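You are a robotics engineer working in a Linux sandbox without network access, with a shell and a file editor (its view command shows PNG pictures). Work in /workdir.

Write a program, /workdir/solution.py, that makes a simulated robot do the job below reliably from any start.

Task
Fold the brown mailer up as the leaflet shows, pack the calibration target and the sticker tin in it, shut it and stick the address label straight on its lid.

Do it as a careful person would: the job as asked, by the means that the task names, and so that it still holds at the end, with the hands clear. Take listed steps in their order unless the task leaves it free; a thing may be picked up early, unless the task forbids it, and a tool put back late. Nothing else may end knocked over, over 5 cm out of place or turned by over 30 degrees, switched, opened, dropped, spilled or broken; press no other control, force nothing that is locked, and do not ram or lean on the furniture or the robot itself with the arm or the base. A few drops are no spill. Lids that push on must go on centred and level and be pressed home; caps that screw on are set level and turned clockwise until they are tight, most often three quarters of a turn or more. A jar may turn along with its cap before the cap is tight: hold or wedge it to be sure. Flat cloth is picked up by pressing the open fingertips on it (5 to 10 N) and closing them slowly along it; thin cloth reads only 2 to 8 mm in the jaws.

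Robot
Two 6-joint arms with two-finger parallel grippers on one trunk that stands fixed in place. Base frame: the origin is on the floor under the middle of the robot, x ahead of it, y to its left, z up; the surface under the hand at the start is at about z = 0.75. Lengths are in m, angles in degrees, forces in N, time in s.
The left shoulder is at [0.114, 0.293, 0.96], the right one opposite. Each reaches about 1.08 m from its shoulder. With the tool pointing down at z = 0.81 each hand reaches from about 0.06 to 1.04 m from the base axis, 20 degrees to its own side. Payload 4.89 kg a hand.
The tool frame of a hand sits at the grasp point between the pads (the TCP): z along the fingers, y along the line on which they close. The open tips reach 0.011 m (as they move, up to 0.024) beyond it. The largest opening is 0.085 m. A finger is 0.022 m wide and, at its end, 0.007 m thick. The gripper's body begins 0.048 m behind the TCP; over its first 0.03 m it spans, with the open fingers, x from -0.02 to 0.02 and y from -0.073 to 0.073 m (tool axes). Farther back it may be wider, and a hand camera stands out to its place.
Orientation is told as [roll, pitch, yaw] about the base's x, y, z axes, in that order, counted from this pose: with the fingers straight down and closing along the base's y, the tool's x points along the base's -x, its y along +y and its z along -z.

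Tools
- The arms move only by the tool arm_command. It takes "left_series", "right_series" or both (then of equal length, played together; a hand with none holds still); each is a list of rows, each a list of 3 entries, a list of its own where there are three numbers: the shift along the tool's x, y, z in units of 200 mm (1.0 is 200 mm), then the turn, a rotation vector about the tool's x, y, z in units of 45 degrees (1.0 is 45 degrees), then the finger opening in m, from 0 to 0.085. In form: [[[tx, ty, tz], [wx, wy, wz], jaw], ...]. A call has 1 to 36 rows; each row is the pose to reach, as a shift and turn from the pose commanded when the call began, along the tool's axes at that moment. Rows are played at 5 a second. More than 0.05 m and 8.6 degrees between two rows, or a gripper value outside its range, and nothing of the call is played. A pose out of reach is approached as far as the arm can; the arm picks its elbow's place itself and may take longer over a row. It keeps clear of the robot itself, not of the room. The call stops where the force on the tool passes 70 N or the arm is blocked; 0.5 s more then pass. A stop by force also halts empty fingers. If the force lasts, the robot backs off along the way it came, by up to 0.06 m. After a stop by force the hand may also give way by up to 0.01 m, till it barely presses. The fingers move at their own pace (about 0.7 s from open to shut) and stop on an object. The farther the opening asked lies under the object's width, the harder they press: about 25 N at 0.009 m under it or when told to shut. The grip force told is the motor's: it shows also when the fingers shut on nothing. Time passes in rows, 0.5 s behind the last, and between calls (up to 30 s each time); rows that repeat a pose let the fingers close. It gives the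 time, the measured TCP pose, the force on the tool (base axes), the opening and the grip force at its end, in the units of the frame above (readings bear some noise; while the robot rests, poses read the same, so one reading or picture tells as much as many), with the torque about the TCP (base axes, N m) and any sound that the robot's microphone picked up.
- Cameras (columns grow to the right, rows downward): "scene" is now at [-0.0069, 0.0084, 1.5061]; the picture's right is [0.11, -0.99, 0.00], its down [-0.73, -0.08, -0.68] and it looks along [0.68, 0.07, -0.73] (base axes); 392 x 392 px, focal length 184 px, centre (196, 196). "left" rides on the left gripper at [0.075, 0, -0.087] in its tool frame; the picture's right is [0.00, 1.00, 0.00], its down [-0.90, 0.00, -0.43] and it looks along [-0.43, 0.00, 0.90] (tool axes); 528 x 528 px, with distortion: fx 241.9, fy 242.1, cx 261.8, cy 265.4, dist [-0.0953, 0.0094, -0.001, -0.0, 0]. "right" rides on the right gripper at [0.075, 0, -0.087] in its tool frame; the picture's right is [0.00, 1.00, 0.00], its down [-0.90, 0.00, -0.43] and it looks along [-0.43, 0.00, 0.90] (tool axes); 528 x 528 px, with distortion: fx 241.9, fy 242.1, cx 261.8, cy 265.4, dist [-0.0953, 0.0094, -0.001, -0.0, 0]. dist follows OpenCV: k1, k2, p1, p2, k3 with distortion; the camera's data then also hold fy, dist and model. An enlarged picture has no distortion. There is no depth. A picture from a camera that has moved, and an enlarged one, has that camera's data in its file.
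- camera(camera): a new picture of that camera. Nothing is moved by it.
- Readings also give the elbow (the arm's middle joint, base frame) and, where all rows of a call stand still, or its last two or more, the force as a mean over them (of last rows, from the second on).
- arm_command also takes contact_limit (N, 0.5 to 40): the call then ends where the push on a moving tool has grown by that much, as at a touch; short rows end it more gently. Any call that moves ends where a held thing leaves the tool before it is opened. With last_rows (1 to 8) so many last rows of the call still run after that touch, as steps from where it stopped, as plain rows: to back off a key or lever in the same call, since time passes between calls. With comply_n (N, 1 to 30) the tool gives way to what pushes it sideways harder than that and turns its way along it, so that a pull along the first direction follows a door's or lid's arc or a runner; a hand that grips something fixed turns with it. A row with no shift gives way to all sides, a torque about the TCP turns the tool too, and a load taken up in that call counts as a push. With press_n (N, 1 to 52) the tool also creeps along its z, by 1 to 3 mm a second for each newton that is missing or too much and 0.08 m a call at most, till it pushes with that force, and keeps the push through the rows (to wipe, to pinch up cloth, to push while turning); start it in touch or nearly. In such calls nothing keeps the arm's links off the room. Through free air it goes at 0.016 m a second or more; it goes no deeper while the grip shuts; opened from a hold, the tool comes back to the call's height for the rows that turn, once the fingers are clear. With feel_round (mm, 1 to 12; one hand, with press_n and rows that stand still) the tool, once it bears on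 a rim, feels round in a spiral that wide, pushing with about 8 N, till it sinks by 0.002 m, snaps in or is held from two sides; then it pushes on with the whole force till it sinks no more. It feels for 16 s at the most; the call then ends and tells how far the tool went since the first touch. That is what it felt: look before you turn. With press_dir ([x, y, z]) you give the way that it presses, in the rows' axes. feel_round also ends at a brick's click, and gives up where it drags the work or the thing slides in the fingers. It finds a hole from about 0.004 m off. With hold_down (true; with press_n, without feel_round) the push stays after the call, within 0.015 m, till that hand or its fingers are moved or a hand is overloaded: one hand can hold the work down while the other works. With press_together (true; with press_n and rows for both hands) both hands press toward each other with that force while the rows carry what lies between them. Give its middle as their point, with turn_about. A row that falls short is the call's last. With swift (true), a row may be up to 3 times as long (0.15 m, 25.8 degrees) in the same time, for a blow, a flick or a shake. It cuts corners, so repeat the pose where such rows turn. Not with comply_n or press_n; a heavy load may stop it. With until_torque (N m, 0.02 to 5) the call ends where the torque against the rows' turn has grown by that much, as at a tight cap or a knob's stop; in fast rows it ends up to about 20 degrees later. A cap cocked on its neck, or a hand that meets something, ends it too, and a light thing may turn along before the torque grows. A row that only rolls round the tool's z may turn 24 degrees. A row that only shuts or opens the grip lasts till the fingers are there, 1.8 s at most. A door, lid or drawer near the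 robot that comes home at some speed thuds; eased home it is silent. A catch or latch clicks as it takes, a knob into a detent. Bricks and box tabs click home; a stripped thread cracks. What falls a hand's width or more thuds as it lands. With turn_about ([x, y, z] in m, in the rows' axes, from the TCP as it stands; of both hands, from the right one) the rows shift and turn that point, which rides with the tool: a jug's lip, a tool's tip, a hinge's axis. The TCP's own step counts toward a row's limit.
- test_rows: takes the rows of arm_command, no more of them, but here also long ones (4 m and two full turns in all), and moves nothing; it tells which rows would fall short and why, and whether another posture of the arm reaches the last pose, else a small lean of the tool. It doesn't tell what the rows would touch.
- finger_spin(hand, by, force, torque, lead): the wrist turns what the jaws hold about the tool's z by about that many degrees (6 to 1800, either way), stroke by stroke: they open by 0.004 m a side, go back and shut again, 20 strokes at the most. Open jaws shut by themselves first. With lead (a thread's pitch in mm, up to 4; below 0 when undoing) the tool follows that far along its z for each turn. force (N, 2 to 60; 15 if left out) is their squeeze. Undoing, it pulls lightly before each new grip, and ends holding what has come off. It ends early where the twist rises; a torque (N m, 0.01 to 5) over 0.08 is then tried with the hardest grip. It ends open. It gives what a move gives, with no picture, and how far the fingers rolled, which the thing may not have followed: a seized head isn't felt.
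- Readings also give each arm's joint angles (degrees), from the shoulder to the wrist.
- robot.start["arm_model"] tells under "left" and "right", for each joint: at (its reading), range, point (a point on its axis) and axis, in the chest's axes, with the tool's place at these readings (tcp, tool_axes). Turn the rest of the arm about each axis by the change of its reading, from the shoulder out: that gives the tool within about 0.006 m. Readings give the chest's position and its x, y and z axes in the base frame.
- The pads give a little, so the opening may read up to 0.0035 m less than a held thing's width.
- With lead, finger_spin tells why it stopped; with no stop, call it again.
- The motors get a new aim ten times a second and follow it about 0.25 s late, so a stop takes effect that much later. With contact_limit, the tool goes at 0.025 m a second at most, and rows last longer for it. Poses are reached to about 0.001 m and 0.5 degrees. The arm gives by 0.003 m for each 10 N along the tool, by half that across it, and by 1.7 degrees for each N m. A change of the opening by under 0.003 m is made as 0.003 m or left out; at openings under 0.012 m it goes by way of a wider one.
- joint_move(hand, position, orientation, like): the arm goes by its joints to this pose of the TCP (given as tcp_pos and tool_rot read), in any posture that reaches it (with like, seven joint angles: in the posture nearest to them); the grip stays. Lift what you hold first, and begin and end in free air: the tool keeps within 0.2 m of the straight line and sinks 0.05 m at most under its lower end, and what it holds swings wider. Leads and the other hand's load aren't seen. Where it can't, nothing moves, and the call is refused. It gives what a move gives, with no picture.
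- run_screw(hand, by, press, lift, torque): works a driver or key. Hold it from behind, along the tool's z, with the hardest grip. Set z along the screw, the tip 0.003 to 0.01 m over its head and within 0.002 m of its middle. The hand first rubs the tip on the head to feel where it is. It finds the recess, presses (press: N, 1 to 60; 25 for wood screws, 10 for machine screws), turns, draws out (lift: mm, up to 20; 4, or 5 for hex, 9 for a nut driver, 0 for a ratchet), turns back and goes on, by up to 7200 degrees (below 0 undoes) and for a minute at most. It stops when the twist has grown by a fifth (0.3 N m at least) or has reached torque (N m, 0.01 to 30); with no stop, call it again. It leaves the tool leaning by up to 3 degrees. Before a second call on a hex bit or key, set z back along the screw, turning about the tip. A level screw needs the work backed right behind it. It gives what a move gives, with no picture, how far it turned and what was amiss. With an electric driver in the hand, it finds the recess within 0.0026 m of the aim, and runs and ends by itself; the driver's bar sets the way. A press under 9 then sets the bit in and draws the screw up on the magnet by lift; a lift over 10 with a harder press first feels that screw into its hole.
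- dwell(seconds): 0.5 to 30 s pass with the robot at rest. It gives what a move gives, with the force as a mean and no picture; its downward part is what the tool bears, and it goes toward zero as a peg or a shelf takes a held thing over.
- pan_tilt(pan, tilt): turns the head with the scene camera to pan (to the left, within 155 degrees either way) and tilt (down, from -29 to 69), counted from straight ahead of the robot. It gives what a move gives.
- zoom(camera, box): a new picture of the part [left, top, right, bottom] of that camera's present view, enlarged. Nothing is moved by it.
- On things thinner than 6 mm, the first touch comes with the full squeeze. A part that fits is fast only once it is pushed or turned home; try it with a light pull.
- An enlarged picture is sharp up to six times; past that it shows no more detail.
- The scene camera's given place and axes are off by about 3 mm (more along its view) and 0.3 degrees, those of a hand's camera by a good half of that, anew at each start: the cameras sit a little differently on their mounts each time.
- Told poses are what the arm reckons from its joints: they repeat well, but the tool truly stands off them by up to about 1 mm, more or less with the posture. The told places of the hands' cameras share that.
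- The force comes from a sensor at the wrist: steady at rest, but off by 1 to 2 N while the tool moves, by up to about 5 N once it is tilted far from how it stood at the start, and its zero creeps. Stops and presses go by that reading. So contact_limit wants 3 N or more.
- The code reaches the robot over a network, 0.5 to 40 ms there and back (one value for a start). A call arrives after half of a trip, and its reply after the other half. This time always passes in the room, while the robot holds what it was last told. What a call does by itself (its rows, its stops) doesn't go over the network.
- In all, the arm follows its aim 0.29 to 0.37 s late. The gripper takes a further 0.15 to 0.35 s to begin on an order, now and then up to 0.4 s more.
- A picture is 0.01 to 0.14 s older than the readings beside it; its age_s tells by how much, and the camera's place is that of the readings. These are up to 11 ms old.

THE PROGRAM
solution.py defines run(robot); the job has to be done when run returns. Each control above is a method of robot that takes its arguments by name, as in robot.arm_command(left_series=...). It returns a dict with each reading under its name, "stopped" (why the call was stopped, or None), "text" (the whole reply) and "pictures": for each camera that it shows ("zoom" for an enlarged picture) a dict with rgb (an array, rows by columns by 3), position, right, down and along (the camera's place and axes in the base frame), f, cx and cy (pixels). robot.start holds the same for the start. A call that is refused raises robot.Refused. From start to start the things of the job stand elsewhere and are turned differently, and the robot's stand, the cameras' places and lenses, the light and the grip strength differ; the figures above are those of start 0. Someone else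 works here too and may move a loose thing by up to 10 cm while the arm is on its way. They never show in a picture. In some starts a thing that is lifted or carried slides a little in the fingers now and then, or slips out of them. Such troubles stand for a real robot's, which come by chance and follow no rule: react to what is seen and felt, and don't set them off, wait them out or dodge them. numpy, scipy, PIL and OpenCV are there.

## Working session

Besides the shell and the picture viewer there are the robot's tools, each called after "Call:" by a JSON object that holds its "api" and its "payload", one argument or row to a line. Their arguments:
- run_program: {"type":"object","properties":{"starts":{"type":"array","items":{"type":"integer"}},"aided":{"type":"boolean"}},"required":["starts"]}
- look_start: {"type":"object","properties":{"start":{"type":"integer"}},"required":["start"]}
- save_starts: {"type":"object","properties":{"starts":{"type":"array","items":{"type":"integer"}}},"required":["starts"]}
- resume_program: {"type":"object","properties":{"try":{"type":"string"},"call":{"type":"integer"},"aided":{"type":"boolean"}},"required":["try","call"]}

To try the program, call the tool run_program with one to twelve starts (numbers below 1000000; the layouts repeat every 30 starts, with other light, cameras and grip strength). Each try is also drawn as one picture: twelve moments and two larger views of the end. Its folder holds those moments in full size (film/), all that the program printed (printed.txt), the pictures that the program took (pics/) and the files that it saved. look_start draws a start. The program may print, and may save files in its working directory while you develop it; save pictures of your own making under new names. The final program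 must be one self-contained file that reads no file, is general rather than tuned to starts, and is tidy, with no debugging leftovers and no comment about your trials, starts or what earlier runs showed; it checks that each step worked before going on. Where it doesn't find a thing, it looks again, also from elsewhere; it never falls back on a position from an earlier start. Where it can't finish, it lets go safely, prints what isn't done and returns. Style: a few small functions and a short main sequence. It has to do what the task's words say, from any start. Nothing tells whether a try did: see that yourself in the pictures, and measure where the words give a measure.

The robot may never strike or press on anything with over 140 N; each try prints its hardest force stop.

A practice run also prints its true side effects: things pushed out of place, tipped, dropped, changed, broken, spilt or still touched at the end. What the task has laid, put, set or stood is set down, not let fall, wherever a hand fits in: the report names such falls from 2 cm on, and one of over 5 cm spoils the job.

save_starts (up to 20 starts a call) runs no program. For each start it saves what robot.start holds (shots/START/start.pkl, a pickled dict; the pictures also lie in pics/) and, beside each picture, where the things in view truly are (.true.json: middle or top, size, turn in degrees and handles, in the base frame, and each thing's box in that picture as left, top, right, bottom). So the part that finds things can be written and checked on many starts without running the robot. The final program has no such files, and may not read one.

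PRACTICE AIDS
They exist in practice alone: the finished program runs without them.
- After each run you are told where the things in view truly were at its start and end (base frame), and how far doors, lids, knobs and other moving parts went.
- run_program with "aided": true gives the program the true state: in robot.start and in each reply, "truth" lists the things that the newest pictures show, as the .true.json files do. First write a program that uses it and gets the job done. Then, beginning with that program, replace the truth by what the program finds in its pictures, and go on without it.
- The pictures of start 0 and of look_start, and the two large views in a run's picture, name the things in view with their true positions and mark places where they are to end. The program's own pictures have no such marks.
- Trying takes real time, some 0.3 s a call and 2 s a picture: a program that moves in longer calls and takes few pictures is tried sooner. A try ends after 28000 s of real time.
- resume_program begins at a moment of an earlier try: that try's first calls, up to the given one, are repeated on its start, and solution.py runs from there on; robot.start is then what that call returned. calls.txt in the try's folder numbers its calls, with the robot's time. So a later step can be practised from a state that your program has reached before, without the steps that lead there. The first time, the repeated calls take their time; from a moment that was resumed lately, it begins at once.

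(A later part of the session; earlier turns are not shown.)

View /workdir/runs/050_start5/film.png

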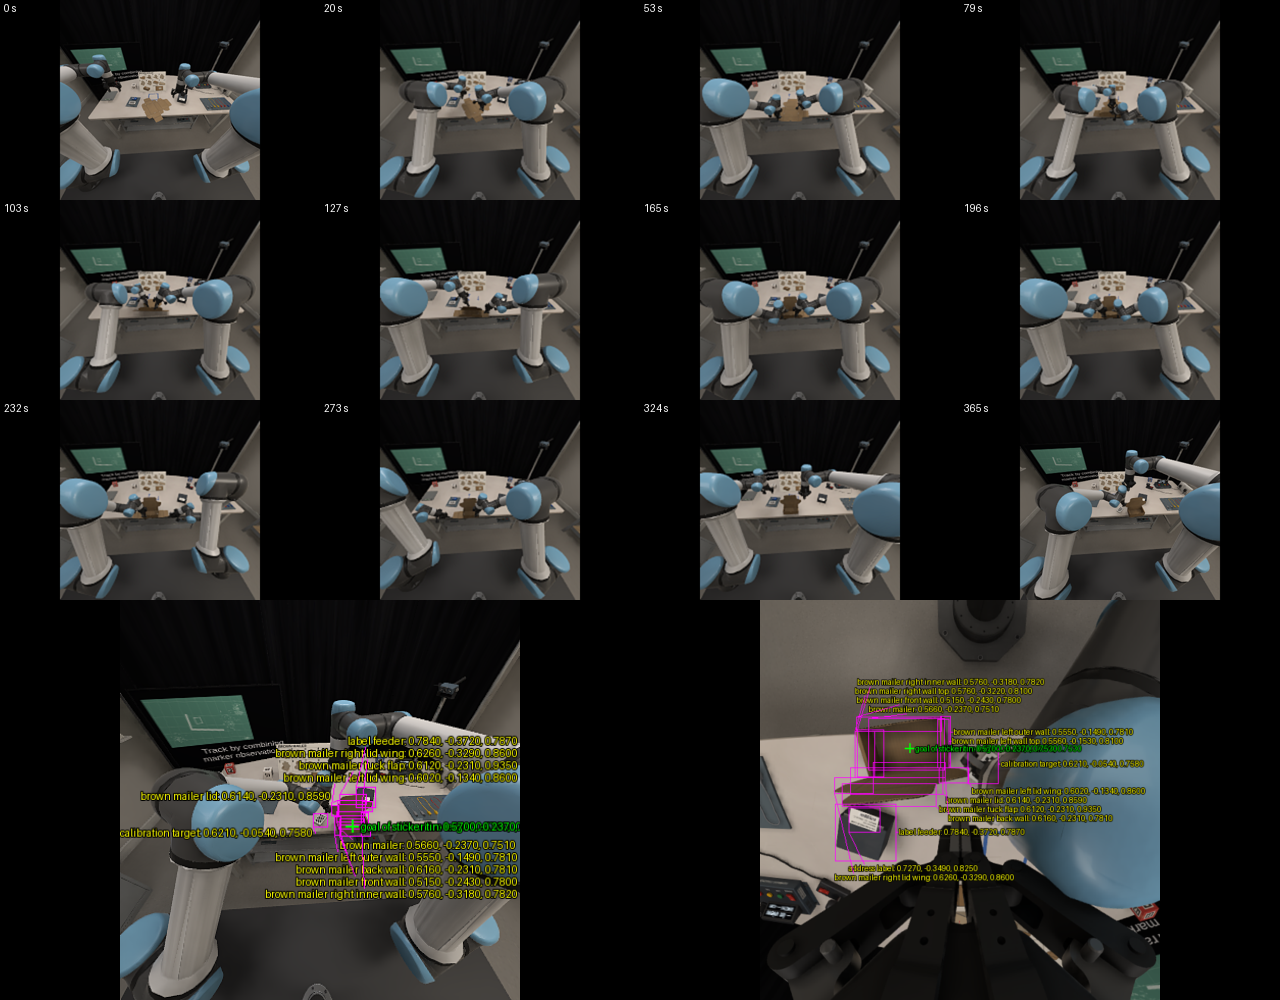

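```bash
cd /workdir; wc -l src/*.py; cat src/a_geo.py src/b_vis.py
```

```text
  181 src/a_geo.py
  170 src/b_vis.py
  109 src/c_arms.py
  217 src/d_place.py
  164 src/e_fold.py
   99 src/f_pack.py
   82 src/g_shut.py
   85 src/h_label.py
   34 src/z_main.py
 1141 total
"""Fold the mailer, pack it, shut it and label it.

Lengths are in mm and angles in degrees. In the mailer's own frame u runs to the right along its
long side, v towards the lid and w up from the table.
"""
import re
from collections import namedtuple
from contextlib import suppress

import cv2
import numpy as np
from scipy.ndimage import map_coordinates
from scipy.optimize import least_squares
from scipy.spatial.transform import Rotation

TABLE = 750.0
U, V, W = np.eye(3)
SIDE = {'left': -1, 'right': 1}
OTHER = {'left': 'right', 'right': 'left'}
DOWN = np.diag([-1.0, 1.0, -1.0])
TIP = np.array([(x, y, z) for a, b, z in ((11, 7, 0), (7, 12.5, -6)) for x in (-a, a) for y in (-b, b)])

Pose = namedtuple('Pose', 'p R jaw')


class Failed(Exception):
    """A step did not work."""


def require(condition, trouble):
    if not condition:
        raise Failed(trouble)


# ---------------------------------------------------------------- geometry

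def sin(angle):
    return np.sin(np.radians(angle))


def cos(angle):
    return np.cos(np.radians(angle))


def wrap(angle, period=360):
    return (angle + period / 2) % period - period / 2


def ramp(x, start, end):
    return np.clip((x - start) / (end - start), 0, 1)


def turn(axis, angle):
    return cv2.Rodrigues(np.radians(angle) * np.asarray(axis, float))[0]


def pointing(z, camera):
    """Tool axes with the fingers along z and the camera on the given side."""
    z = z / np.linalg.norm(z)
    y = np.cross(z, camera)
    y /= np.linalg.norm(y)
    return np.column_stack([np.cross(y, z), y, z])


def lean(du=0, dv=0, camera=-V):
    """Tool axes pointing down, with the wrist leaning towards +u and +v by these angles."""
    return pointing(-np.array([sin(du) / cos(du), sin(dv) / cos(dv), 1]), camera)


def finger_reach(jaw):
    """How far the fingertips stand beyond the TCP at this opening."""
    return np.sqrt(57.5 ** 2 - (jaw / 2 - 5.5) ** 2) - 33.5


def against(point, push, R):
    """Where the middle of the shut fingertips is when their leading corner pushes on a point."""
    corners = TIP @ R.T
    lead = corners @ push
    weight = np.exp((lead - lead.max()) / 1.5)
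    corner = weight @ corners / weight.sum()
    return np.asarray(point, float) - corner + push * (corner @ push - lead.max())


def shifted(pose, by, jaw=None):
    return Pose(pose.p + by, pose.R, pose.jaw if jaw is None else jaw)


class Frame:
    """A place on the table and a turn about the vertical."""

    def __init__(self, x, y, yaw):
        self.x, self.y, self.yaw = x, y, yaw
        self.origin = np.array([x, y, TABLE])
        self.R = turn(W, yaw)

    def point(self, p):
        return self.origin + np.asarray(p, float) @ self.R.T

    def local(self, p):
        return (p - self.origin) @ self.R

    def moved(self, du=0, dv=0, dyaw=0):
        return Frame(*self.point((du, dv, 0))[:2], self.yaw + dyaw)

    def pose(self, tip, R, jaw=0):
        """The pose that puts the fingertips here."""
        R = self.R @ R
        return Pose(self.point(tip) - R[:, 2] * finger_reach(jaw), R, jaw)


# ---------------------------------------------------------------- shapes, as lists of convex solids

def prism(outline, bottom, top):
    return np.array([(u, v, w) for w in (bottom, top) for u, v in outline], float)


def rectangle(u0, u1, v0, v1):
    return [(u0, v0), (u1, v0), (u1, v1), (u0, v1)]


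def cuboid(length, width, bottom, top):
    return [prism(rectangle(-length / 2, length / 2, -width / 2, width / 2), bottom, top)]


def mailer_panels():
    """For each panel: the panel it hangs on, a point on its crease, the crease's axis, its outline."""
    ear = [(85, 54), (128.5, 54), (131.5, 57), (131.5, 91), (107, 105), (85, 106.5)]
    wing = [(76.8, 112), (92, 115.5), (103, 123), (115, 137), (125, 155), (125.3, 183.5), (76.8, 201)]
    tuck = [(72.5, 209.3), (72.5, 240), (66, 254), (53, 259.5)]
    panels = {'base': (None, None, None, rectangle(-88.3, 88.3, -51.5, 51.5)),
              'front': ('base', -51.5 * V, -U, rectangle(-85, 85, -108.8, -51.5)),
              'back': ('base', 51.5 * V, U, rectangle(-85, 85, 51.5, 109.5)),
              'lid': ('back', 109.5 * V, U, rectangle(-76.8, 76.8, 109.5, 209.3)),
              'tuck': ('lid', 209.3 * V, U, tuck + [(-u, v) for u, v in tuck[::-1]])}
    sided = {'front ear': ('front', [(u, -v) for u, v in ear]), 'back ear': ('back', ear), 'wing': ('lid', wing),
             'outer': ('base', rectangle(88.3, 146.3, -52.7, 52.7)),
             'top': ('{} outer', rectangle(146.3, 153.1, -49, 49)),
             'inner': ('{} top', [(153.1, -49), (207.8, -45.8), (207.8, 45.8), (153.1, 49)])}
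    for hand, s in SIDE.items():
        for name, (parent, shape) in sided.items():
            panels[f'{hand} {name}'] = (parent.format(hand), s * shape[0][0] * U, -s * V,
                                        [(s * u, v) for u, v in shape])
    return {name: (*panel[:3], prism(panel[3], 0, 3)) for name, panel in panels.items()}


PANELS = mailer_panels()


def mailer_shape(folds):
    """The mailer with its creases bent by these angles."""
    placed, solids = {'base': (np.eye(3), np.zeros(3))}, []
    for name, (parent, crease, axis, solid) in PANELS.items():
        if parent:
            (R, t), bend, pivot = placed[parent], turn(axis, folds.get(name, 0)), crease + 1.5 * W
            placed[name] = R @ bend, t + R @ (pivot - bend @ pivot)
        solids.append(solid @ placed[name][0].T + placed[name][1])
    return solids


def ears(hand):
    return {f'{hand} front ear': 90, f'{hand} back ear': 90}


def side_wall(hand):
    return {f'{hand} outer': 90, f'{hand} top': 90, f'{hand} inner': 90}


SQUARES = [(8 * i - 32, 8 * j - 20, (i + j) % 2 == 0) for i in range(8) for j in range(5)]


def checker_shape(height):
    return [prism(rectangle(u, u + 8, v, v + 8), height, height) for u, v, dark in SQUARES if dark]


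def gripper_shape(pose):
    gap, tip = pose.jaw / 2, finger_reach(pose.jaw)
    fingers = [np.vstack([prism(rectangle(-14, 14, s * (gap - 3), s * (gap + 16)), tip + 3, tip - 30),
                          prism(rectangle(-22, 22, s * 10, s * 78), -60, -70)]) for s in (-1, 1)]
    return [solid @ pose.R.T + pose.p for solid in fingers + cuboid(44, 60, -40, -70)]


# ---------------------------------------------------------------- seeing

def card_cue(r, g, b):
    return ramp((r - b) / (r + b + 0.05), 0.05, 0.19)


def tin_cue(r, g, b):
    return ramp((b - g) / (b + g + 0.05), 0.12, 0.24)


def board_cue(r, g, b):
    return ramp(g, 0.8, 0.55) * ramp(b - r, -0.06, 0.0)


def dark_cue(r, g, b):
    return ramp(np.maximum(r, b), 0.75, 0.35)


def white_cue(r, g, b):
    return ramp(np.minimum(r, b), 0.45, 0.85)


class View:
    """A picture freed of distortion and colour cast, with the place of its camera."""

    def __init__(self, name, picture, mount, white, hands):
        self.name, self.mount = name, mount
        self.eye = np.array(picture['position']) * 1000
        self.axes = np.array([picture['right'], picture['down'], picture['along']])
        self.K = np.array([[picture['f'], 0, picture['cx'] - 0.5],
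                           [0, picture.get('fy', picture['f']), picture['cy'] - 0.5], [0, 0, 1]])
        rgb = np.dstack([picture['rgb'], np.ones(picture['rgb'].shape[:2])]).astype(np.float32)
        if 'dist' in picture:
            rgb = cv2.undistort(rgb, self.K, np.array(picture['dist'], float))
        self.size = rgb.shape[:2]
        self.clear = (rgb[..., 3] > 0.99) * (1 - self.cover([s for h in hands for s in gripper_shape(h)]))
        self.rgb = cv2.GaussianBlur(rgb[..., :3], (0, 0), 0.7)
        table = self.table_colour()
        self.white = table if white is None else white * np.clip(table[2] / white[2], 0.8, 1.3)
        self.rgb /= self.white

    def pixel(self, points, mount=None):
        mount = self.mount if mount is None else mount
        q = ((points - self.eye) @ self.axes.T - mount[:3]) @ turn(mount[3:], 1) @ self.K.T
        return q[..., :2] / np.maximum(q[..., 2:], 10)

    def cover(self, solids):
        mask = np.zeros(self.size, np.uint8)
        for solid in solids:
            hull = cv2.convexHull(np.clip(self.pixel(solid) * 8, -1e5, 1e5).astype(np.int32))
            cv2.fillConvexPoly(mask, hull, 1, shift=3)
        return mask.astype(np.float32)

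    def table_colour(self):
        work_area = prism(rectangle(400, 950, -500, 600), TABLE, TABLE)
        colours = self.rgb[self.cover([work_area]) * self.clear > 0]
        require(len(colours) > 100, 'the camera does not see the table')
        low, high = np.percentile(colours[:, 2], (75, 92))
        return np.median(colours[(colours[:, 2] >= low) & (colours[:, 2] <= high)], axis=0)

    def cue(self, kind):
        return kind(*self.rgb.transpose(2, 0, 1)).astype(np.float32)

    def outline(self, solids, spacing=4):
        """Points on the silhouette, as weights on the solids' corners, and their outward normals."""
        corners = np.vstack(solids)
        pixels, unit, first, weights, normals = self.pixel(corners), np.eye(len(corners)), 0, [], []
        for solid in solids:
            hull = first + cv2.convexHull(pixels[first:first + len(solid)].astype(np.float32), returnPoints=False)[:, 0]
            first += len(solid)
            for a, b in zip(hull, np.roll(hull, -1)):
                along = pixels[b] - pixels[a]
                count = int(min(np.hypot(*along), 400) / spacing)
                for t in (np.arange(count) + 0.5) / max(count, 1):
                    weights.append(unit[a] * (1 - t) + unit[b] * t)
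                    normals.append(np.array([along[1], -along[0]]) / np.hypot(*along))
        weights, normals = np.reshape(weights, (-1, len(corners))), np.reshape(normals, (-1, 2))
        outer = sample(self.cover(solids), self.pixel(weights @ corners) + 2.5 * normals) < 0.3
        return weights[outer], normals[outer]

    def edges(self, cue, pixels, normals, reach):
        """How far along each normal the cue ends, and whether that stretch is in clear view."""
        offsets = np.arange(-reach - 1, reach + 2)
        path = pixels[:, None] + offsets[:, None] * normals[:, None]
        profile = sample(self.cue(cue), path)
        fall = np.maximum(profile[:, :-2] - profile[:, 2:], 0)
        offsets = offsets[1:-1]
        best = (fall * (1 - 0.4 * np.abs(offsets) / reach)).argmax(axis=1)
        peak = fall * (np.abs(offsets - offsets[best, None]) <= 2)
        found = peak.sum(axis=1) > 0.9
        offset = np.where(found, peak @ offsets / (peak.sum(axis=1) + 1e-9), np.nan)
        return offset, sample(self.clear, path).min(axis=1) > 0.9


def sample(image, pixels):
    """The image's values at these pixels; zero outside it."""
    return map_coordinates(image, [pixels[..., 1], pixels[..., 0]], order=1)


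Sighting = namedtuple('Sighting', 'frame folds support')
REACHES = (10, 6, 4, 3)


def search(views, cue, solids, around, reach, yaws, pitch):
    """The frame, out of a grid of them, in which the shape's outline best follows the cue."""
    steps = np.arange(-reach, reach + 1, pitch)
    shifts = np.array([(x, y, 0) for x in steps for y in steps])
    score = np.zeros((len(yaws), len(shifts)))
    for view in views:
        blur = max(0.5 * pitch * view.K[0, 0] / np.linalg.norm(view.eye - around.origin), 1)
        image = cv2.GaussianBlur((view.cue(cue) - 0.5) * view.clear, (0, 0), blur)
        for k, yaw in enumerate(yaws):
            placed = [Frame(around.x, around.y, yaw).point(solid) for solid in solids]
            weights, normals = view.outline(placed, spacing=max(4, 3 * blur))
            pixels = view.pixel((weights @ np.vstack(placed))[None] + shifts[:, None])
            step = 2 * blur * normals
            score[k] += (sample(image, pixels - step) - sample(image, pixels + step)).sum(axis=1) / (len(normals) + 5)
    k, best = np.unravel_index(score.argmax(), score.shape)
    return Frame(*(around.origin + shifts[best])[:2], yaws[k])


def refine(views, cue, shape, frame, folds=(), loose=(), mounts=None, reaches=REACHES):
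    """Fit the frame, the loose folds and, if given, the cameras' mounts to the cue's edges."""
    folds, cameras = dict(folds), list(mounts or ())
    first = np.array([frame.x, frame.y, frame.yaw, 0, *(folds[n] for n in loose), *np.zeros(6 * len(cameras))])
    spread = np.array([30, 30, 10, 0.5, *[8] * len(loose), *[1, 1, 1, 0.1, 0.1, 0.1] * len(cameras)])

    def solids(x):
        return [Frame(*x[:3]).point(solid) for solid in shape({**folds, **dict(zip(loose, x[4:]))})]

    def mount(x, view):
        changes = dict(zip(cameras, x[4 + len(loose):].reshape(-1, 6)))
        return view.mount + changes.get(view.name, 0)

    def misses(x):
        corners = np.vstack(solids(x))
        return np.concatenate([((view.pixel(weights @ corners, mount(x, view)) - edge) * normals).sum(axis=1) + x[3]
                               for view, weights, normals, edge in matches] + [(x - first) / spread])

    x = first
    for reach in reaches:
        matches, expected, placed = [], 0, solids(x)
        for view in views:
            weights, normals = view.outline(placed)
            pixels = view.pixel(weights @ np.vstack(placed), mount(x, view))
            offset, clear = view.edges(cue, pixels, normals, reach)
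            use = clear & np.isfinite(offset)
            matches.append((view, weights[use], normals[use], (pixels + offset[:, None] * normals)[use]))
            expected += clear.sum()
        x = least_squares(misses, x, loss='cauchy', f_scale=reach / 4, x_scale=spread, max_nfev=8).x
    support = (np.abs(misses(x)[:-len(x)]) < 1.5).sum() / (expected + 5)
    if mounts:
        mounts.update({view.name: mount(x, view) for view in views})
    return Sighting(Frame(*x[:3]), {**folds, **dict(zip(loose, x[4:]))}, support)


def find_edge(views):
    """The table's front edge, as a frame whose u runs along it."""
    xs, slopes, ys = np.arange(330, 680.0), np.arange(-8, 8, 0.2), np.arange(-400, 501, 20.0)
    score = np.zeros((len(slopes), len(xs) - 6))
    for view in views:
        for k, slope in enumerate(slopes):
            line = np.stack(np.broadcast_arrays(xs[:, None] - ys * sin(slope) / cos(slope), ys, TABLE), axis=-1)
            light, clear = (sample(image, view.pixel(line)) for image in (view.rgb[..., 1], view.clear))
            score[k] += (np.tanh((light[6:] - light[:-6]) * 2) * clear[6:] * clear[:-6]).sum(axis=1)
    k, best = np.unravel_index(score.argmax(), score.shape)
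    require(score.max() > 5, "the table's edge is not in sight")
    return Frame(xs[best + 3], 0, slopes[k] - 90)
```

```bash
cd /workdir; cat src/c_arms.py src/d_place.py
```

```text
# ---------------------------------------------------------------- the robot

class Arms:
    """Moves the hands through poses of the base frame and keeps the latest readings."""

    def __init__(self, robot):
        self.robot, self.state, self.clicked, self.trail = robot, dict(robot.start), set(), []
        self.aim = {hand: self.pose(hand) for hand in SIDE}
        self.mounts, self.whites = {hand: np.zeros(6) for hand in SIDE}, {}

    def pose(self, hand):
        R = Rotation.from_euler('xyz', self.state[f'{hand}_tool_rot'], degrees=True).as_matrix() @ DOWN
        jaw = np.clip(self.state[f'{hand}_width'] * 1000, 0, 85)
        return Pose(np.array(self.state[f'{hand}_tcp_pos']) * 1000, R, jaw)

    def tip(self, hand):
        pose = self.pose(hand)
        return pose.p + pose.R[:, 2] * finger_reach(pose.jaw)

    def force(self, hand):
        return np.array(self.state[f'{hand}_wrist_force'])

    def wait(self, seconds):
        self.state.update(self.robot.dwell(seconds=seconds))

    def resync(self, hand):
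        self.aim[hand] = self.pose(hand)._replace(jaw=self.aim[hand].jaw)

    def look(self, *hands):
        """Let these hands, which must be in free air, come to rest and take their pictures."""
        self.wait(0.5)
        for hand in hands:
            self.resync(hand)
        views = [View(hand, self.robot.camera(camera=hand)['pictures'][hand], self.mounts[hand], self.whites.get(hand),
                      [self.pose(h) for h in SIDE]) for hand in hands]
        self.whites = {**{view.name: view.white for view in views}, **self.whites}
        return views

    def rows(self, hand, way, step):
        rows, last = [], self.aim[hand]
        for pose in way:
            spin = Rotation.from_matrix(last.R.T @ pose.R).as_rotvec(degrees=True)
            count = max(1, int(np.ceil(max(np.linalg.norm(pose.p - last.p) / step, np.linalg.norm(spin) / 8) - 1e-6)))
            rows += [Pose(last.p + (pose.p - last.p) * t, last.R @ turn(spin, t), pose.jaw)
                     for t in np.arange(1, count + 1) / count]
            last = pose
        return rows

    def play(self, rows, **options):
        """Play up to 36 rows; return how many are done with and whether a touch ended them."""
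        for hand, poses in rows.items():
            p, R, _ = self.aim[hand]
            options[f'{hand}_series'] = [[((pose.p - p) @ R / 200).tolist(),
                                          (Rotation.from_matrix(R.T @ pose.R).as_rotvec(degrees=True) / 45).tolist(),
                                          float(pose.jaw) / 1000] for pose in poses]
        reply = self.robot.arm_command(**options)
        self.state.update(reply)
        if 'click' in reply['text']:
            self.clicked.update(rows)
        stop = reply['stopped'] or ('a pose is out of reach' if 'out of reach' in reply['text'] else '')
        row = re.search(r'in row (\d+)', stop)
        done = int(row[1]) - 1 if row else len(poses)
        self.trail += [{**self.aim, **{hand: rows[hand][k] for hand in rows}} for k in range(done)]
        for hand, poses in rows.items():
            self.aim[hand] = poses[-1]
            if stop:
                self.resync(hand)
        touched = 'contact_limit' in options and 'force' in stop
        require(not stop or touched or 'held thing' in stop, f'the arm was stopped ({stop})')
        return done, touched

    def go(self, ways, step=40, **options):
        """Take each hand through its poses; return whether a touch ended the move."""
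        rows = {hand: self.rows(hand, way, step) for hand, way in ways.items()}
        count, done, touched = max(map(len, rows.values())), 0, False
        rows = {hand: poses + poses[-1:] * (count - len(poses)) for hand, poses in rows.items()}
        while done < count and not touched:
            played, touched = self.play({hand: poses[done:done + 36] for hand, poses in rows.items()}, **options)
            done += played
        return touched

    def move(self, hand, *way, **options):
        return self.go({hand: way}, **options)

    def attempt(self, step, *args):
        """Do a step; if it fails, take both hands back the way they came. Return whether it went through."""
        self.trail = [dict(self.aim)]
        try:
            step(self, *args)
            return True
        except Failed as trouble:
            print(f'Backing out because {trouble}.')
            self.go({hand: [aims[hand] for aims in self.trail[::-1]] for hand in SIDE})
            return False

    def hold_down(self, hand, f, u, v, R, force):
        """Pin the card lying here to the table with the shut fingertips."""
        w = 3 - (TIP @ R.T)[:, 2].min()
        self.move(hand, f.pose((u, v, w + 30), R), f.pose((u, v, w + 3), R))
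        self.move(hand, f.pose((u, v, w - 8), R), step=4, contact_limit=6)
        aim = self.aim[hand]
        z = aim.R[:, 2]
        self.move(hand, *[shifted(aim, -0.2 * force * z[2] * z * (1, 1, 0))] * 5,
                  press_n=force, hold_down=True, press_dir=(-aim.R[2]).tolist())
        give = aim.R @ ((0.15, 0.15, 0.3) * (self.force(hand) @ aim.R))
        self.aim[hand] = aim._replace(p=self.pose(hand).p - give)
        require(self.force(hand)[2] > force / 2, 'the hand does not pin the card')


# ---------------------------------------------------------------- finding things

Block = namedtuple('Block', 'frame length width height')
Bench = namedtuple('Bench', 'edge board feeder')


def clearance(points, blocks):
    """How far each point is from the nearest block; negative inside one."""
    gaps = []
    for frame, length, width, height in blocks:
        beyond = np.abs(frame.local(points)) - (length / 2, width / 2, 0)
        beyond[..., 2] = np.where(points[..., 2] > TABLE, beyond[..., 2] - height, -1e3)
        gaps.append(np.linalg.norm(np.maximum(beyond, 0), axis=-1) + np.minimum(beyond.max(axis=-1), 0))
    return np.min(gaps, axis=0)


def obstacles(bench):
    """The board, the things on it, the feeder and its label."""
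    return [Block(bench.board, 150, 190, 8), Block(bench.board, 100, 150, 25), Block(bench.feeder, 120, 118, 75),
            Block(bench.feeder.moved(0, -61), 72, 46, 76)]


def apart(a, b):
    """How far two frames differ, with a degree counted as 2 mm."""
    return max(np.hypot(a.x - b.x, a.y - b.y), 2 * abs(wrap(a.yaw - b.yaw)))


def best_of(sightings):
    return max(sightings, key=lambda seen: seen.support)


def locate(views, cue, solids, near, reach, yaws, pitch, reaches=REACHES):
    return refine(views, cue, lambda _: solids, search(views, cue, solids, near, reach, yaws, pitch), reaches=reaches)


def overhead(place, distance, jaw=0, aside=0):
    """A pose for looking down at this place; it leans back where the place is far away."""
    R = lean(0, -20 * ramp(place.x, 600, 850))
    return Frame(place.x, place.y, -90).pose(aside * U - distance * R[:, 2], R, jaw)


def find_feeder(views, near, reach):
    """The feeder, turned so that its label sticks out towards -v; None if it is not seen."""
    seen = locate(views, dark_cue, cuboid(120, 118, 0, 75), near, reach, range(0, 90, 9), 12)
    sides = [seen.frame.moved(dyaw=90 * k) for k in range(4)]
    patch = prism(rectangle(-25, 25, -50, -43), 75, 75)
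    light = [sum(sample(view.rgb[..., 1] * view.clear, view.pixel(side.point(patch))).mean() for view in views)
             for side in sides]
    return sides[np.argmax(light)] if seen.support > 0.3 else None


def survey(arms):
    """Find the table's edge, the board, the feeder and the flat mailer, and calibrate the hand cameras on it."""
    middle = Frame(660, 60, -90)
    for v, w in ((0, 370), (70, 420), (-70, 330)):
        arms.go({hand: [middle.pose((s * 200, v, w), lean())] for hand, s in SIDE.items()})
        views = arms.look(*SIDE)
        blank = locate(views, card_cue, mailer_shape({}), middle, 210, range(0, 360, 6), 14)
        board = locate(views, board_cue, cuboid(150, 190, 0, 8), middle.moved(-330, 30), 200, range(0, 180, 9), 14)
        feeder = find_feeder(views, middle.moved(330, 10), 190)
        if blank.support < 0.6 or board.support < 0.5 or not feeder:
            continue
        over = Frame(min(blank.frame.moved(0, 50).x, 700), blank.frame.moved(0, 50).y, -90)
        arms.go({hand: [over.pose((s * 115, 0, 300), lean(camera=s * U))] for hand, s in SIDE.items()})
        both, mounts = views + arms.look(*SIDE), dict(arms.mounts)
        blank = refine(both, card_cue, mailer_shape, blank.frame, mounts=mounts)
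        if blank.support > 0.7:
            arms.mounts = mounts
            for view in views:
                view.mount = mounts[view.name]
            return Bench(find_edge(views), board.frame, feeder), blank.frame
    raise Failed('the mailer, the kitting board or the label feeder is not in sight')


def sight_mailer(views, near, folds):
    loose = [name for name in ('front', 'back', 'lid') if name in folds]
    seen = refine(views, card_cue, mailer_shape, near, folds, loose)
    if seen.support < 0.7:
        found = search(views, card_cue, mailer_shape(folds), near, 120, near.yaw + np.arange(-42, 43, 6), 8)
        seen = best_of([seen, refine(views, card_cue, mailer_shape, found, folds, loose)])
    return seen


def misfit(views, f, folds):
    """By how many pixels the mailer's silhouette with these folds differs from the card in the pictures."""
    solids = [f.point(solid) for solid in mailer_shape(folds)]
    return sum((np.abs(view.cover(solids) - view.cue(card_cue)) * view.clear).sum() for view in views)


class Mailer:
    """Where the mailer was last seen, and the folds that it has by now."""

    def __init__(self, arms, frame):
        self.arms, self.frame, self.folds = arms, frame, {}

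    def find(self, hands=tuple(SIDE), change=()):
        """Look at it from above with these hands; return whether its folds show this change."""
        for distance in (240, 330):
            self.arms.go({hand: [overhead(self.frame, distance, aside=SIDE[hand] * 150)] for hand in hands})
            views = self.arms.look(*hands)
            seen = sight_mailer(views, self.frame, {**self.folds, **dict(change)})
            if change and seen.support < 0.7:
                seen = best_of([seen, sight_mailer(views, self.frame, self.folds)])
            if seen.support > 0.55:
                self.frame = seen.frame
                return all(misfit(views, seen.frame, {**seen.folds, name: change[name]})
                           < misfit(views, seen.frame, {**seen.folds, name: self.folds.get(name, 0)}) + 200
                           for name in change)
        raise Failed('the mailer is not in sight, or not folded as it should be by now')

    def fold(self, change, step, *args):
        """Repeat a step until it has gone through and is seen to have made this change."""
        for _ in range(3):
            went_through = self.arms.attempt(step, self.frame, *args)
            if self.find(change=change) and went_through:
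                self.folds.update(change)
                return
        raise Failed(f'a step has failed three times ({", ".join(change) or step.__name__})')


# ---------------------------------------------------------------- sliding the flat mailer to the table's edge

def rim_points(solids, count):
    """Points along the lower and upper rims of prisms."""
    rims = [rim for solid in solids for rim in np.split(solid, 2)]
    return np.vstack([np.linspace(rim, np.roll(rim, 1, axis=0), count, endpoint=False).reshape(-1, 3) for rim in rims])


BLANK_RIM = rim_points([solid for name, solid in zip(PANELS, mailer_shape({})) if name not in ('base', 'back')], 4)
BLANK_RIM = BLANK_RIM[BLANK_RIM[:, 2] == 0]
HAND_ROOM = np.vstack([np.linspace((s * 150, 70, 10), (s * u, v, w), 12) for s in (-1, 1)
                       for u, v, w in ((240, 50, 15), (256, 75, 55), (300, 20, 70), (335, -10, 70))]
                      + [np.linspace((-150, 200, 55), (-295, 225, 70), 8)])


def choose_station(bench):
    """The place for folding: the front wall overhangs the edge, with room for the flaps and the hands."""
    def merit(f):
        room = clearance(f.point(np.vstack([BLANK_RIM, HAND_ROOM])), obstacles(bench)).min()
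        return min(room, 25) - abs(f.y - 60) / 25

    return max((bench.edge.moved(u, 22) for u in range(-220, 121, 5)), key=merit)


def plan_slide(start, goal, bench):
    """Frames that take the flat mailer to the goal, past the obstacles; the last stretch runs straight in."""
    near, swing = goal.moved(0, 25), wrap(goal.yaw - start.yaw)
    count = int(max(np.hypot(near.x - start.x, near.y - start.y) / 10, abs(swing) / 3.5)) + 5
    straight = np.linspace((start.x, start.y, start.yaw), (near.x, near.y, start.yaw + swing), count)
    detours = sin(np.outer(np.linspace(0, 180, count), (1, 2, 3, 4)))

    def costs(x):
        way = straight + detours @ x.reshape(-1, 3)
        frames = [Frame(*place) for place in way]
        rim = np.array([f.point(BLANK_RIM) for f in frames])
        depth = bench.edge.local(np.array([f.origin for f in frames]))[:, 1]
        pinch = np.maximum(15 - clearance(rim, obstacles(bench)), 0)
        return np.concatenate([(np.diff(way, axis=0) * (1, 1, 2.5)).ravel(), 2 * np.linalg.norm(pinch, axis=1),
                               0.3 * np.maximum(165 * ramp(np.abs(way[:, 2] - way[-1, 2]), 10, 70) - depth, 0),
                               np.maximum(bench.edge.local(rim)[..., 1].max(axis=1) - 460, 0)])

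    way = straight + detours @ least_squares(costs, np.zeros(12), max_nfev=20).x.reshape(-1, 3)
    return [Frame(*place) for place in way] + [goal.moved(0, v) for v in (15, 5, -2)]


def cage_pose(f, hand, cage, gap, w):
    """A fingertip in the corner between an ear and a side flap; two opposite corners cage the mailer."""
    swap, diagonal = cage
    su, sv = SIDE[hand] * swap, SIDE[hand] * swap * diagonal
    return f.pose((su * (144.1 + gap), sv * (64 + gap), w + 1.9), lean(-7 * su, -7 * sv, -swap * (V + diagonal * U)))


def cage_span(way, cage, bench):
    """For how many frames of the way this cage keeps the arms uncrossed and the fingers clear; and how near it lies."""
    tips = np.array([[cage_pose(f, hand, cage, 8, 0).p * (1, 1, 0) + TABLE * W for hand in SIDE] for f in way])
    board, _, *feeder = obstacles(bench)
    fine = ((tips[:, 0, 1] - tips[:, 1, 1] > 90)
            & (clearance(tips, [board]) > 22).all(axis=1) & (clearance(tips, feeder) > 55).all(axis=1))
    stretch = np.linalg.norm(tips[..., :2] - [(114, 293), (114, -293)], axis=-1).max(axis=1)
    return np.argmin([*(fine & (stretch < 850)), False]), -stretch[0]


def slide_blank(arms, way, cage):
    """Push the flat mailer along the way, with the fingertips just off the table; return where it should now be."""
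    def both(*places):
        return {hand: [cage_pose(f, hand, cage, gap, w) for f, gap, w in places] for hand in SIDE}

    arms.go(both((way[0], 8, 12)), step=25)
    if not arms.go(both((way[0], 8, 0.8)), step=3, contact_limit=5):
        arms.go(both((way[0], 4, 0.8), *[(f, 1.5, 0.8) for f in way + way[-1:]]), step=15, contact_limit=25)
    end = min(way, key=lambda f: sum(np.linalg.norm(pose.p - arms.pose(hand).p)
                                     for hand, (pose,) in both((f, 1.5, 0.8)).items()))
    arms.go(both((end, 5, 5), (end, 6, 110)))
    return end


def at_station(f, station):
    u, v, _ = station.local(f.origin)
    return abs(u) < 15 and -8 < v < 20 and abs(wrap(f.yaw - station.yaw)) < 7


def bring_to_station(arms, mailer, station, bench):
    for _ in range(8):
        mailer.find()
        f = mailer.frame
        if at_station(f, station):
            return
        way = plan_slide(f, station, bench)
        span, _, cage = max((*cage_span(way, (a, b), bench), (a, b)) for a in (-1, 1) for b in (-1, 1))
        require(span > 2, 'there is no room for the fingers beside the flat mailer')
        arms.go({hand: [cage_pose(f, hand, cage, 8, 130), cage_pose(f, hand, cage, 8, 70)] for hand in SIDE})
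        seen = sight_mailer(arms.look(*SIDE), f, {})
        if seen.support > 0.4 and apart(seen.frame, f) < 4:
            mailer.frame = slide_blank(arms, way[:span], cage)
    raise Failed("the flat mailer does not get to the table's edge")
```

```bash
cd /workdir; cat src/e_fold.py src/f_pack.py
```

```text
# ---------------------------------------------------------------- folding the tray

def wall_push(f, R, crease, outward, angle, r):
    """Fingertips behind a wall that stands at this angle, r from its crease."""
    along, push = outward * cos(angle) + W * sin(angle), W * cos(angle) - outward * sin(angle)
    return f.pose(against(crease + along * r - 1.5 * push, push, R), R)


def raise_front_wall(arms, f):
    """Lift the overhanging front wall from below and overbend it, since it springs back."""
    R = lean(24, -24)

    def at(angle, r=None):
        r = r or 48 + 11 * ramp(angle, 40, -9) + 6 * ramp(angle, 40, 130)
        return wall_push(f, R, np.array([25, -51.5, 1.5]), -V, angle, r)

    arms.go({'left': [f.pose((15, 28, 90), lean(0, 25))],
             'right': [f.pose((32, -135, 60), R), f.pose((32, -120, -19), R)]})
    arms.hold_down('left', f, 15, 28, lean(0, 25), 25)
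    arms.move('right', *map(at, [*range(-9, 130, 6), 132]), *[shifted(at(132), -W * d) for d in (5, 10, 14, 17, 19)])
    arms.wait(8)
    arms.move('right', *[at(a, 43) for a in (135, 120, 100, 80, 65)], f.pose((45, -85, 90), R))
    arms.move('left', f.pose((15, 35, 40), lean(0, 25)), f.pose((-30, 45, 110), lean(0, 15)))


def crease_back_wall(arms, f):
    """Pin the back wall and tip the base up by the front wall, so that the back wall lifts off the table."""
    R = lean(-25, 25, -U)

    def grip(tip=0, r=32, jaw=0):
        angle = tip + 80 - 40 * ramp(tip, 0, 60)
        along = W * sin(angle) - V * cos(angle)
        crease = np.array([45, 51.5 - 103 * cos(tip), 1.5 + 103 * sin(tip)])
        return f.pose(crease + along * r, pointing(-along * cos(20) - U * sin(20), U), jaw)

    arms.go({'left': [f.pose((-45, 96, 60), R)], 'right': [grip(0, 85, 40)]})
    arms.move('right', grip(jaw=40), grip(), grip(), step=20)
    require(1.5 < arms.pose('right').jaw < 5, 'the front wall does not stand')
    arms.hold_down('left', f, -45, 96, R, 15)
    arms.move('right', *map(grip, [*range(5, 86, 5), *[85] * 8, *range(80, 44, -5)]))
    arms.move('left', f.pose((-60, 110, 40), R), f.pose((-190, 190, 100), lean(-45, 0, -U)))
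    arms.move('right', *map(grip, range(40, -1, -5)))
    arms.move('right', grip(jaw=40), grip(0, 85, 40))


def raise_back_wall(arms, f):
    """Lift the back wall by its lid, then overbend it."""
    def at(angle, r):
        k = ramp(angle, 50, 120)
        return wall_push(f, lean(20 * k - 45, 20 * k, -U), np.array([35 * k - 55, 51.5, 1.5]), V, angle, r)

    R, aside = lean(25, 0, U), lean(-45, 0, -U)
    arms.go({'left': [f.pose((-150, 222, 60), aside), at(17, 180)], 'right': [f.pose((150, -20, 100), R)]})
    arms.hold_down('right', f, 160, 5, R, 25)
    arms.move('left', *[at(a, 180) for a in range(24, 123, 6)])
    arms.move('left', at(125, 150), at(127, 110), at(128, 75), at(131, 50), step=20)
    arms.move('left', *[at(a, 33 / cos(180 - a)) for a in (136, 141, 146, 151, 156, 160)])
    arms.wait(8)
    arms.move('left', at(138, 46), at(126, 60), at(122, 120), *[at(a, 180) for a in (115, 105, 97, 89, 81, 73)],
              f.pose((-190, 150, 160), aside))
    arms.move('right', f.pose((160, 5, 40), R), f.pose((150, -50, 100), R))


def wall_pinch(f, hand, w, jaw, v=-51.5):
    s = SIDE[hand]
    return f.pose((s * (50 + 0.27 * (w - 25)), v, w), lean(s * 15, 0, s * U), jaw)


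def hold_front_wall(arms, f, station, hand, *steps):
    """The other hand sets the front wall upright and the mailer on its station, and holds on during the steps."""
    holder = OTHER[hand]
    arms.move(holder, wall_pinch(f, holder, 95, 50, -58))
    arms.move(holder, wall_pinch(f, holder, 25, 50, -58), wall_pinch(f, holder, 25, 50),
              *[wall_pinch(f, holder, 25, 0)] * 3, step=25)
    require(1.5 < arms.pose(holder).jaw < 5, 'the front wall is not in the fingers')
    arms.move(holder, wall_pinch(station, holder, 25, 0), step=10)
    for step in steps:
        step(arms, station, hand)
    arms.move(holder, *[wall_pinch(station, holder, 25, 45)] * 2, wall_pinch(station, holder, 25, 45, -56),
              wall_pinch(station, holder, 100, 45, -56))


def flap_push(f, R, s, end, crease, angle):
    """Fingertips behind an upright flap on side s that is bent in by this angle from the front (-1) or back (1)."""
    along, push = s * U * cos(angle) - end * V * sin(angle), -s * U * sin(angle) - end * V * cos(angle)
    tip = against(np.array(crease) + along * (38 - 4 * ramp(angle, 40, 110)) - 1.5 * push, push, R)
    return f.pose((*tip[:2], crease[2]), R)


def fold_ears(arms, f, hand):
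    s = SIDE[hand]

    def at(end, angle, w=19):
        tilt = s * (1 - ramp(angle, 40, 110))
        return flap_push(f, lean(48 * tilt, -25) if end > 0 else lean(25 * tilt), s, end, (85 * s, 55 * end, w), angle)

    behind = [f.pose((s * 165, 90, 110), lean(s * 25, -20)), f.pose((s * 148, 90, 23), lean(s * 42, -25)), at(1, -22)]
    for end, way_in in ((1, behind), (-1, [at(-1, -25, 85), at(-1, -25)])):
        arms.move(hand, *way_in, *[at(end, a) for a in [*range(-10, 151, 10), *[160] * 9, 140, 120]], at(end, 120, 85))


def right_back_wall(arms, f, hand):
    """Push the back wall upright, so that its ears lie low enough for the side walls to close over them."""
    s = SIDE[hand]
    R = lean(s * 45, 20, s * U)
    arms.move(hand, f.pose((s * 185, 30, 130), lean(s * 30)),
              *[f.pose((s * u, v, 120), R) for u, v in ((165, 125), (105, 125), (105, 80))])
    arms.move(hand, *[f.pose((s * 105, 52, 120), R)] * 3, step=10)
    arms.move(hand, f.pose((s * 105, 75, 120), R), f.pose((s * 175, 85, 125), R),
              f.pose((s * 185, 20, 120), lean(s * 30, -20)))


def raise_side_wall(arms, f, hand):
    """Get under the overhanging corner of the side flap, lift it and push its inner part over the ears."""
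    s = SIDE[hand]
    R = lean(s * 42, -8 * ramp(f.x, 420, 500))

    def lift(angle):
        r = 113 - 18 * ramp(angle, 0, 85)
        return f.pose((s * (88.3 + r * cos(angle) + 12 * sin(angle)), 40 * ramp(angle, 20, 80) - 45,
                       1.5 + r * sin(angle) - 12 * cos(angle)), R)

    def over(u, w, tilt):
        tip = against((s * u, -5, w), -0.8 * s * U - 0.6 * W, lean(s * tilt, -8))
        return f.pose((tip[0], -5, tip[2]), lean(s * tilt, -8))

    arms.move(hand, f.pose((s * 205, -45, 110), R), f.pose((s * 230, -50, 20), R))
    arms.move(hand, f.pose((s * 230, -47, -20), R), f.pose((s * 203, -45, -20), R), step=20)
    arms.move(hand, *map(lift, [*range(0, 31, 5), *range(36, 91, 6)]))
    arms.move(hand, *[over(*a) for a in ((84, 92, 30), (74, 89, 18), (65, 82, 8), (58, 73, 0), (55, 66, 0))], step=8)


def lock_side_wall(arms, f, hand):
    """Roll the inner wall down between the open fingers, squeeze it to the outer one and press its tab home."""
    s, R = SIDE[hand], lean(0, -8)

    def jaws(inner, outer, w, jaw=None):
        return f.pose((s * (inner + outer) / 2, -5, w), R, outer - inner if jaw is None else jaw)

    arms.move(hand, *[jaws(56, outer, 66) for outer in (66, 76, 86, 98, 98)])
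    arms.move(hand, *[jaws(*a) for a in ((56, 98, 54), (56, 95, 43), (57, 93, 33), (58, 92, 24), (59, 91, 16))], step=5)
    for inner, w in ((63, 17), (68, 19), (73, 21), (77, 23)):
        arms.move(hand, *[jaws(inner, 90.5, w)] * 2)
    arms.move(hand, *[jaws(80, 89.8, 23, 0)] * 2)
    arms.move(hand, jaws(80, 89.8, 19, 0), step=1)
    arms.move(hand, *[jaws(70, 100, 19)] * 2)
    arms.move(hand, jaws(70, 100, 75), f.pose((s * 84, 0, 75), R), f.pose((s * 84, 0, 67), R))
    arms.move(hand, f.pose((s * 84, 0, 55), R), step=3, contact_limit=10)
    arms.move(hand, f.pose((s * 84, 0, 100), R))
    if hand not in arms.clicked:
        print(f'The {hand} wall did not click.')


def fold_tray(mailer, station):
    mailer.fold({'front': 85}, raise_front_wall)
    mailer.fold({'back': 40, 'lid': 0}, crease_back_wall)
    mailer.fold({'back': 86}, raise_back_wall)
    for hand in SIDE:
        mailer.fold(ears(hand), hold_front_wall, station, hand, fold_ears)
    for hand, *first in (('right', right_back_wall), ('left',)):
        mailer.fold(side_wall(hand), hold_front_wall, station, hand, *first, raise_side_wall, lock_side_wall)
    mailer.fold({}, hold_front_wall, station.moved(0, 53), 'left')


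# ---------------------------------------------------------------- packing

Item = namedtuple('Item', 'name length width height cue slot')
TARGET = Item('calibration target', 80, 52, 16, dark_cue, -31)
TIN = Item('sticker tin', 70, 46, 17, tin_cue, 38)
GRIP = lean(0, -12)


def settle_checker(views, g, top):
    """The pattern looks much the same when turned or shifted by whole squares; take the placing that fits all of it."""
    centres, signs = zip(*[((u + 4, v + 4, top), 1 if dark else -1) for u, v, dark in SQUARES])
    images = [(view, view.cue(dark_cue)) for view in views]
    placings = [g.moved(u, v, yaw) for u in range(-24, 25, 4) for v in range(-24, 25, 4) for yaw in range(0, 360, 90)]
    return max(placings, key=lambda p: sum(sample(image, view.pixel(p.point(centres))) @ signs for view, image in images))


def sight_item(views, item, floor, near, reach, least=0.5):
    """The item's frame, with u along its long side, if it lies within reach of this place."""
    top = floor + item.height
    solids = checker_shape(top) if item is TARGET else cuboid(item.length - 1, item.width - 1, floor + 1, top - 1)
    seen = locate(views, item.cue, solids, near, reach, range(0, 180, 6), 4, (5, 4, 3))
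    if item is TARGET:
        seen = refine(views, item.cue, lambda _: solids, settle_checker(views, seen.frame, top), reaches=(3, 3))
    return seen.frame if seen.support > least else None


def floor_under(place, bench):
    return 8 if clearance(place.origin + W, obstacles(bench)[:1]) < 0 else 0


def find_item(arms, item, places, bench):
    for place in places:
        arms.move('left', overhead(place, 200, 70))
        found = sight_item(arms.look('left'), item, floor_under(place, bench), place, 130)
        if found:
            return found
    raise Failed(f'the {item.name} is not in sight')


def holds(arms, item):
    return abs(arms.pose('left').jaw - item.width) < 4 and arms.state['left_grip_force'] > 5


def pick(arms, item, place, bench):
    """Look again from close by, then take the item by its long sides; return whether it is held."""
    def at(w, gap):
        g = Frame(place.x, place.y, wrap(place.yaw, 180) - 90)
        return g.pose((0, 0, floor + w), GRIP, item.width)._replace(jaw=item.width + gap)

    floor = floor_under(place, bench)
    arms.move('left', at(120, 20), at(55, 20))
    place = sight_item(arms.look('left'), item, floor, place, 16)
    if not place:
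        return False
    arms.move('left', at(32, 20))
    if not arms.move('left', at(5, 20), step=5, contact_limit=8):
        arms.move('left', *[at(5, -10)] * 3)
    arms.move('left', at(30, -10 if holds(arms, item) else 20))
    return holds(arms, item)


def put(arms, item, mailer):
    """Carry the held item low, see how it lies in the fingers and set it down; tilted, for the knuckles' sake."""
    def at(g, w, tilt=14):
        return g.pose((0, 0, w), turn(V, -tilt * np.sign(item.slot)) @ GRIP, item.width)._replace(jaw=item.width - 10)

    beside = mailer.frame.moved(-160, -25)
    arms.move('left', at(beside, max(45, arms.tip('left')[2] - TABLE), 0), at(beside, 100, 0))
    seen = sight_item(arms.look('left'), item, 95, beside, 24, least=0.35) or beside
    mailer.find(['right'])
    slot = mailer.frame.moved(item.slot, 2 - beside.local(seen.origin)[1])
    if holds(arms, item):
        arms.move('left', at(slot, 90), at(slot, 80))
        if not arms.move('left', at(slot, 28), step=5, contact_limit=6):
            arms.move('left', at(slot, 4), step=3, contact_limit=3)
            down = arms.aim['left']._replace(jaw=item.width + 6)
            arms.move('left', down, down, down, shifted(down, 20 * W))
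        arms.move('left', at(slot, 115)._replace(jaw=arms.aim['left'].jaw))


def covered_floor(arms, f):
    """The area of what lies in the mailer."""
    arms.move('left', overhead(f.moved(-15, -10), 170, 70))
    view, = arms.look('left')
    inside = f.point([(u, v, 20) for u in range(-76, 77, 2) for v in range(-40, 47, 2)])
    return 4 * sample((1 - view.cue(card_cue)) * view.clear, view.pixel(inside)).sum()


def pack(arms, item, mailer, bench, packed=()):
    enough = sum(other.length * other.width for other in packed) + 0.6 * item.length * item.width
    places = [bench.board, mailer.frame.moved(-160, -25), bench.board.moved(-60, -60), bench.board.moved(60, 60)]
    for _ in range(6):
        if holds(arms, item) or pick(arms, item, find_item(arms, item, places, bench), bench):
            put(arms, item, mailer)
            if not holds(arms, item) and covered_floor(arms, mailer.frame) > enough:
                return
    raise Failed(f'the {item.name} does not get into the mailer')
```

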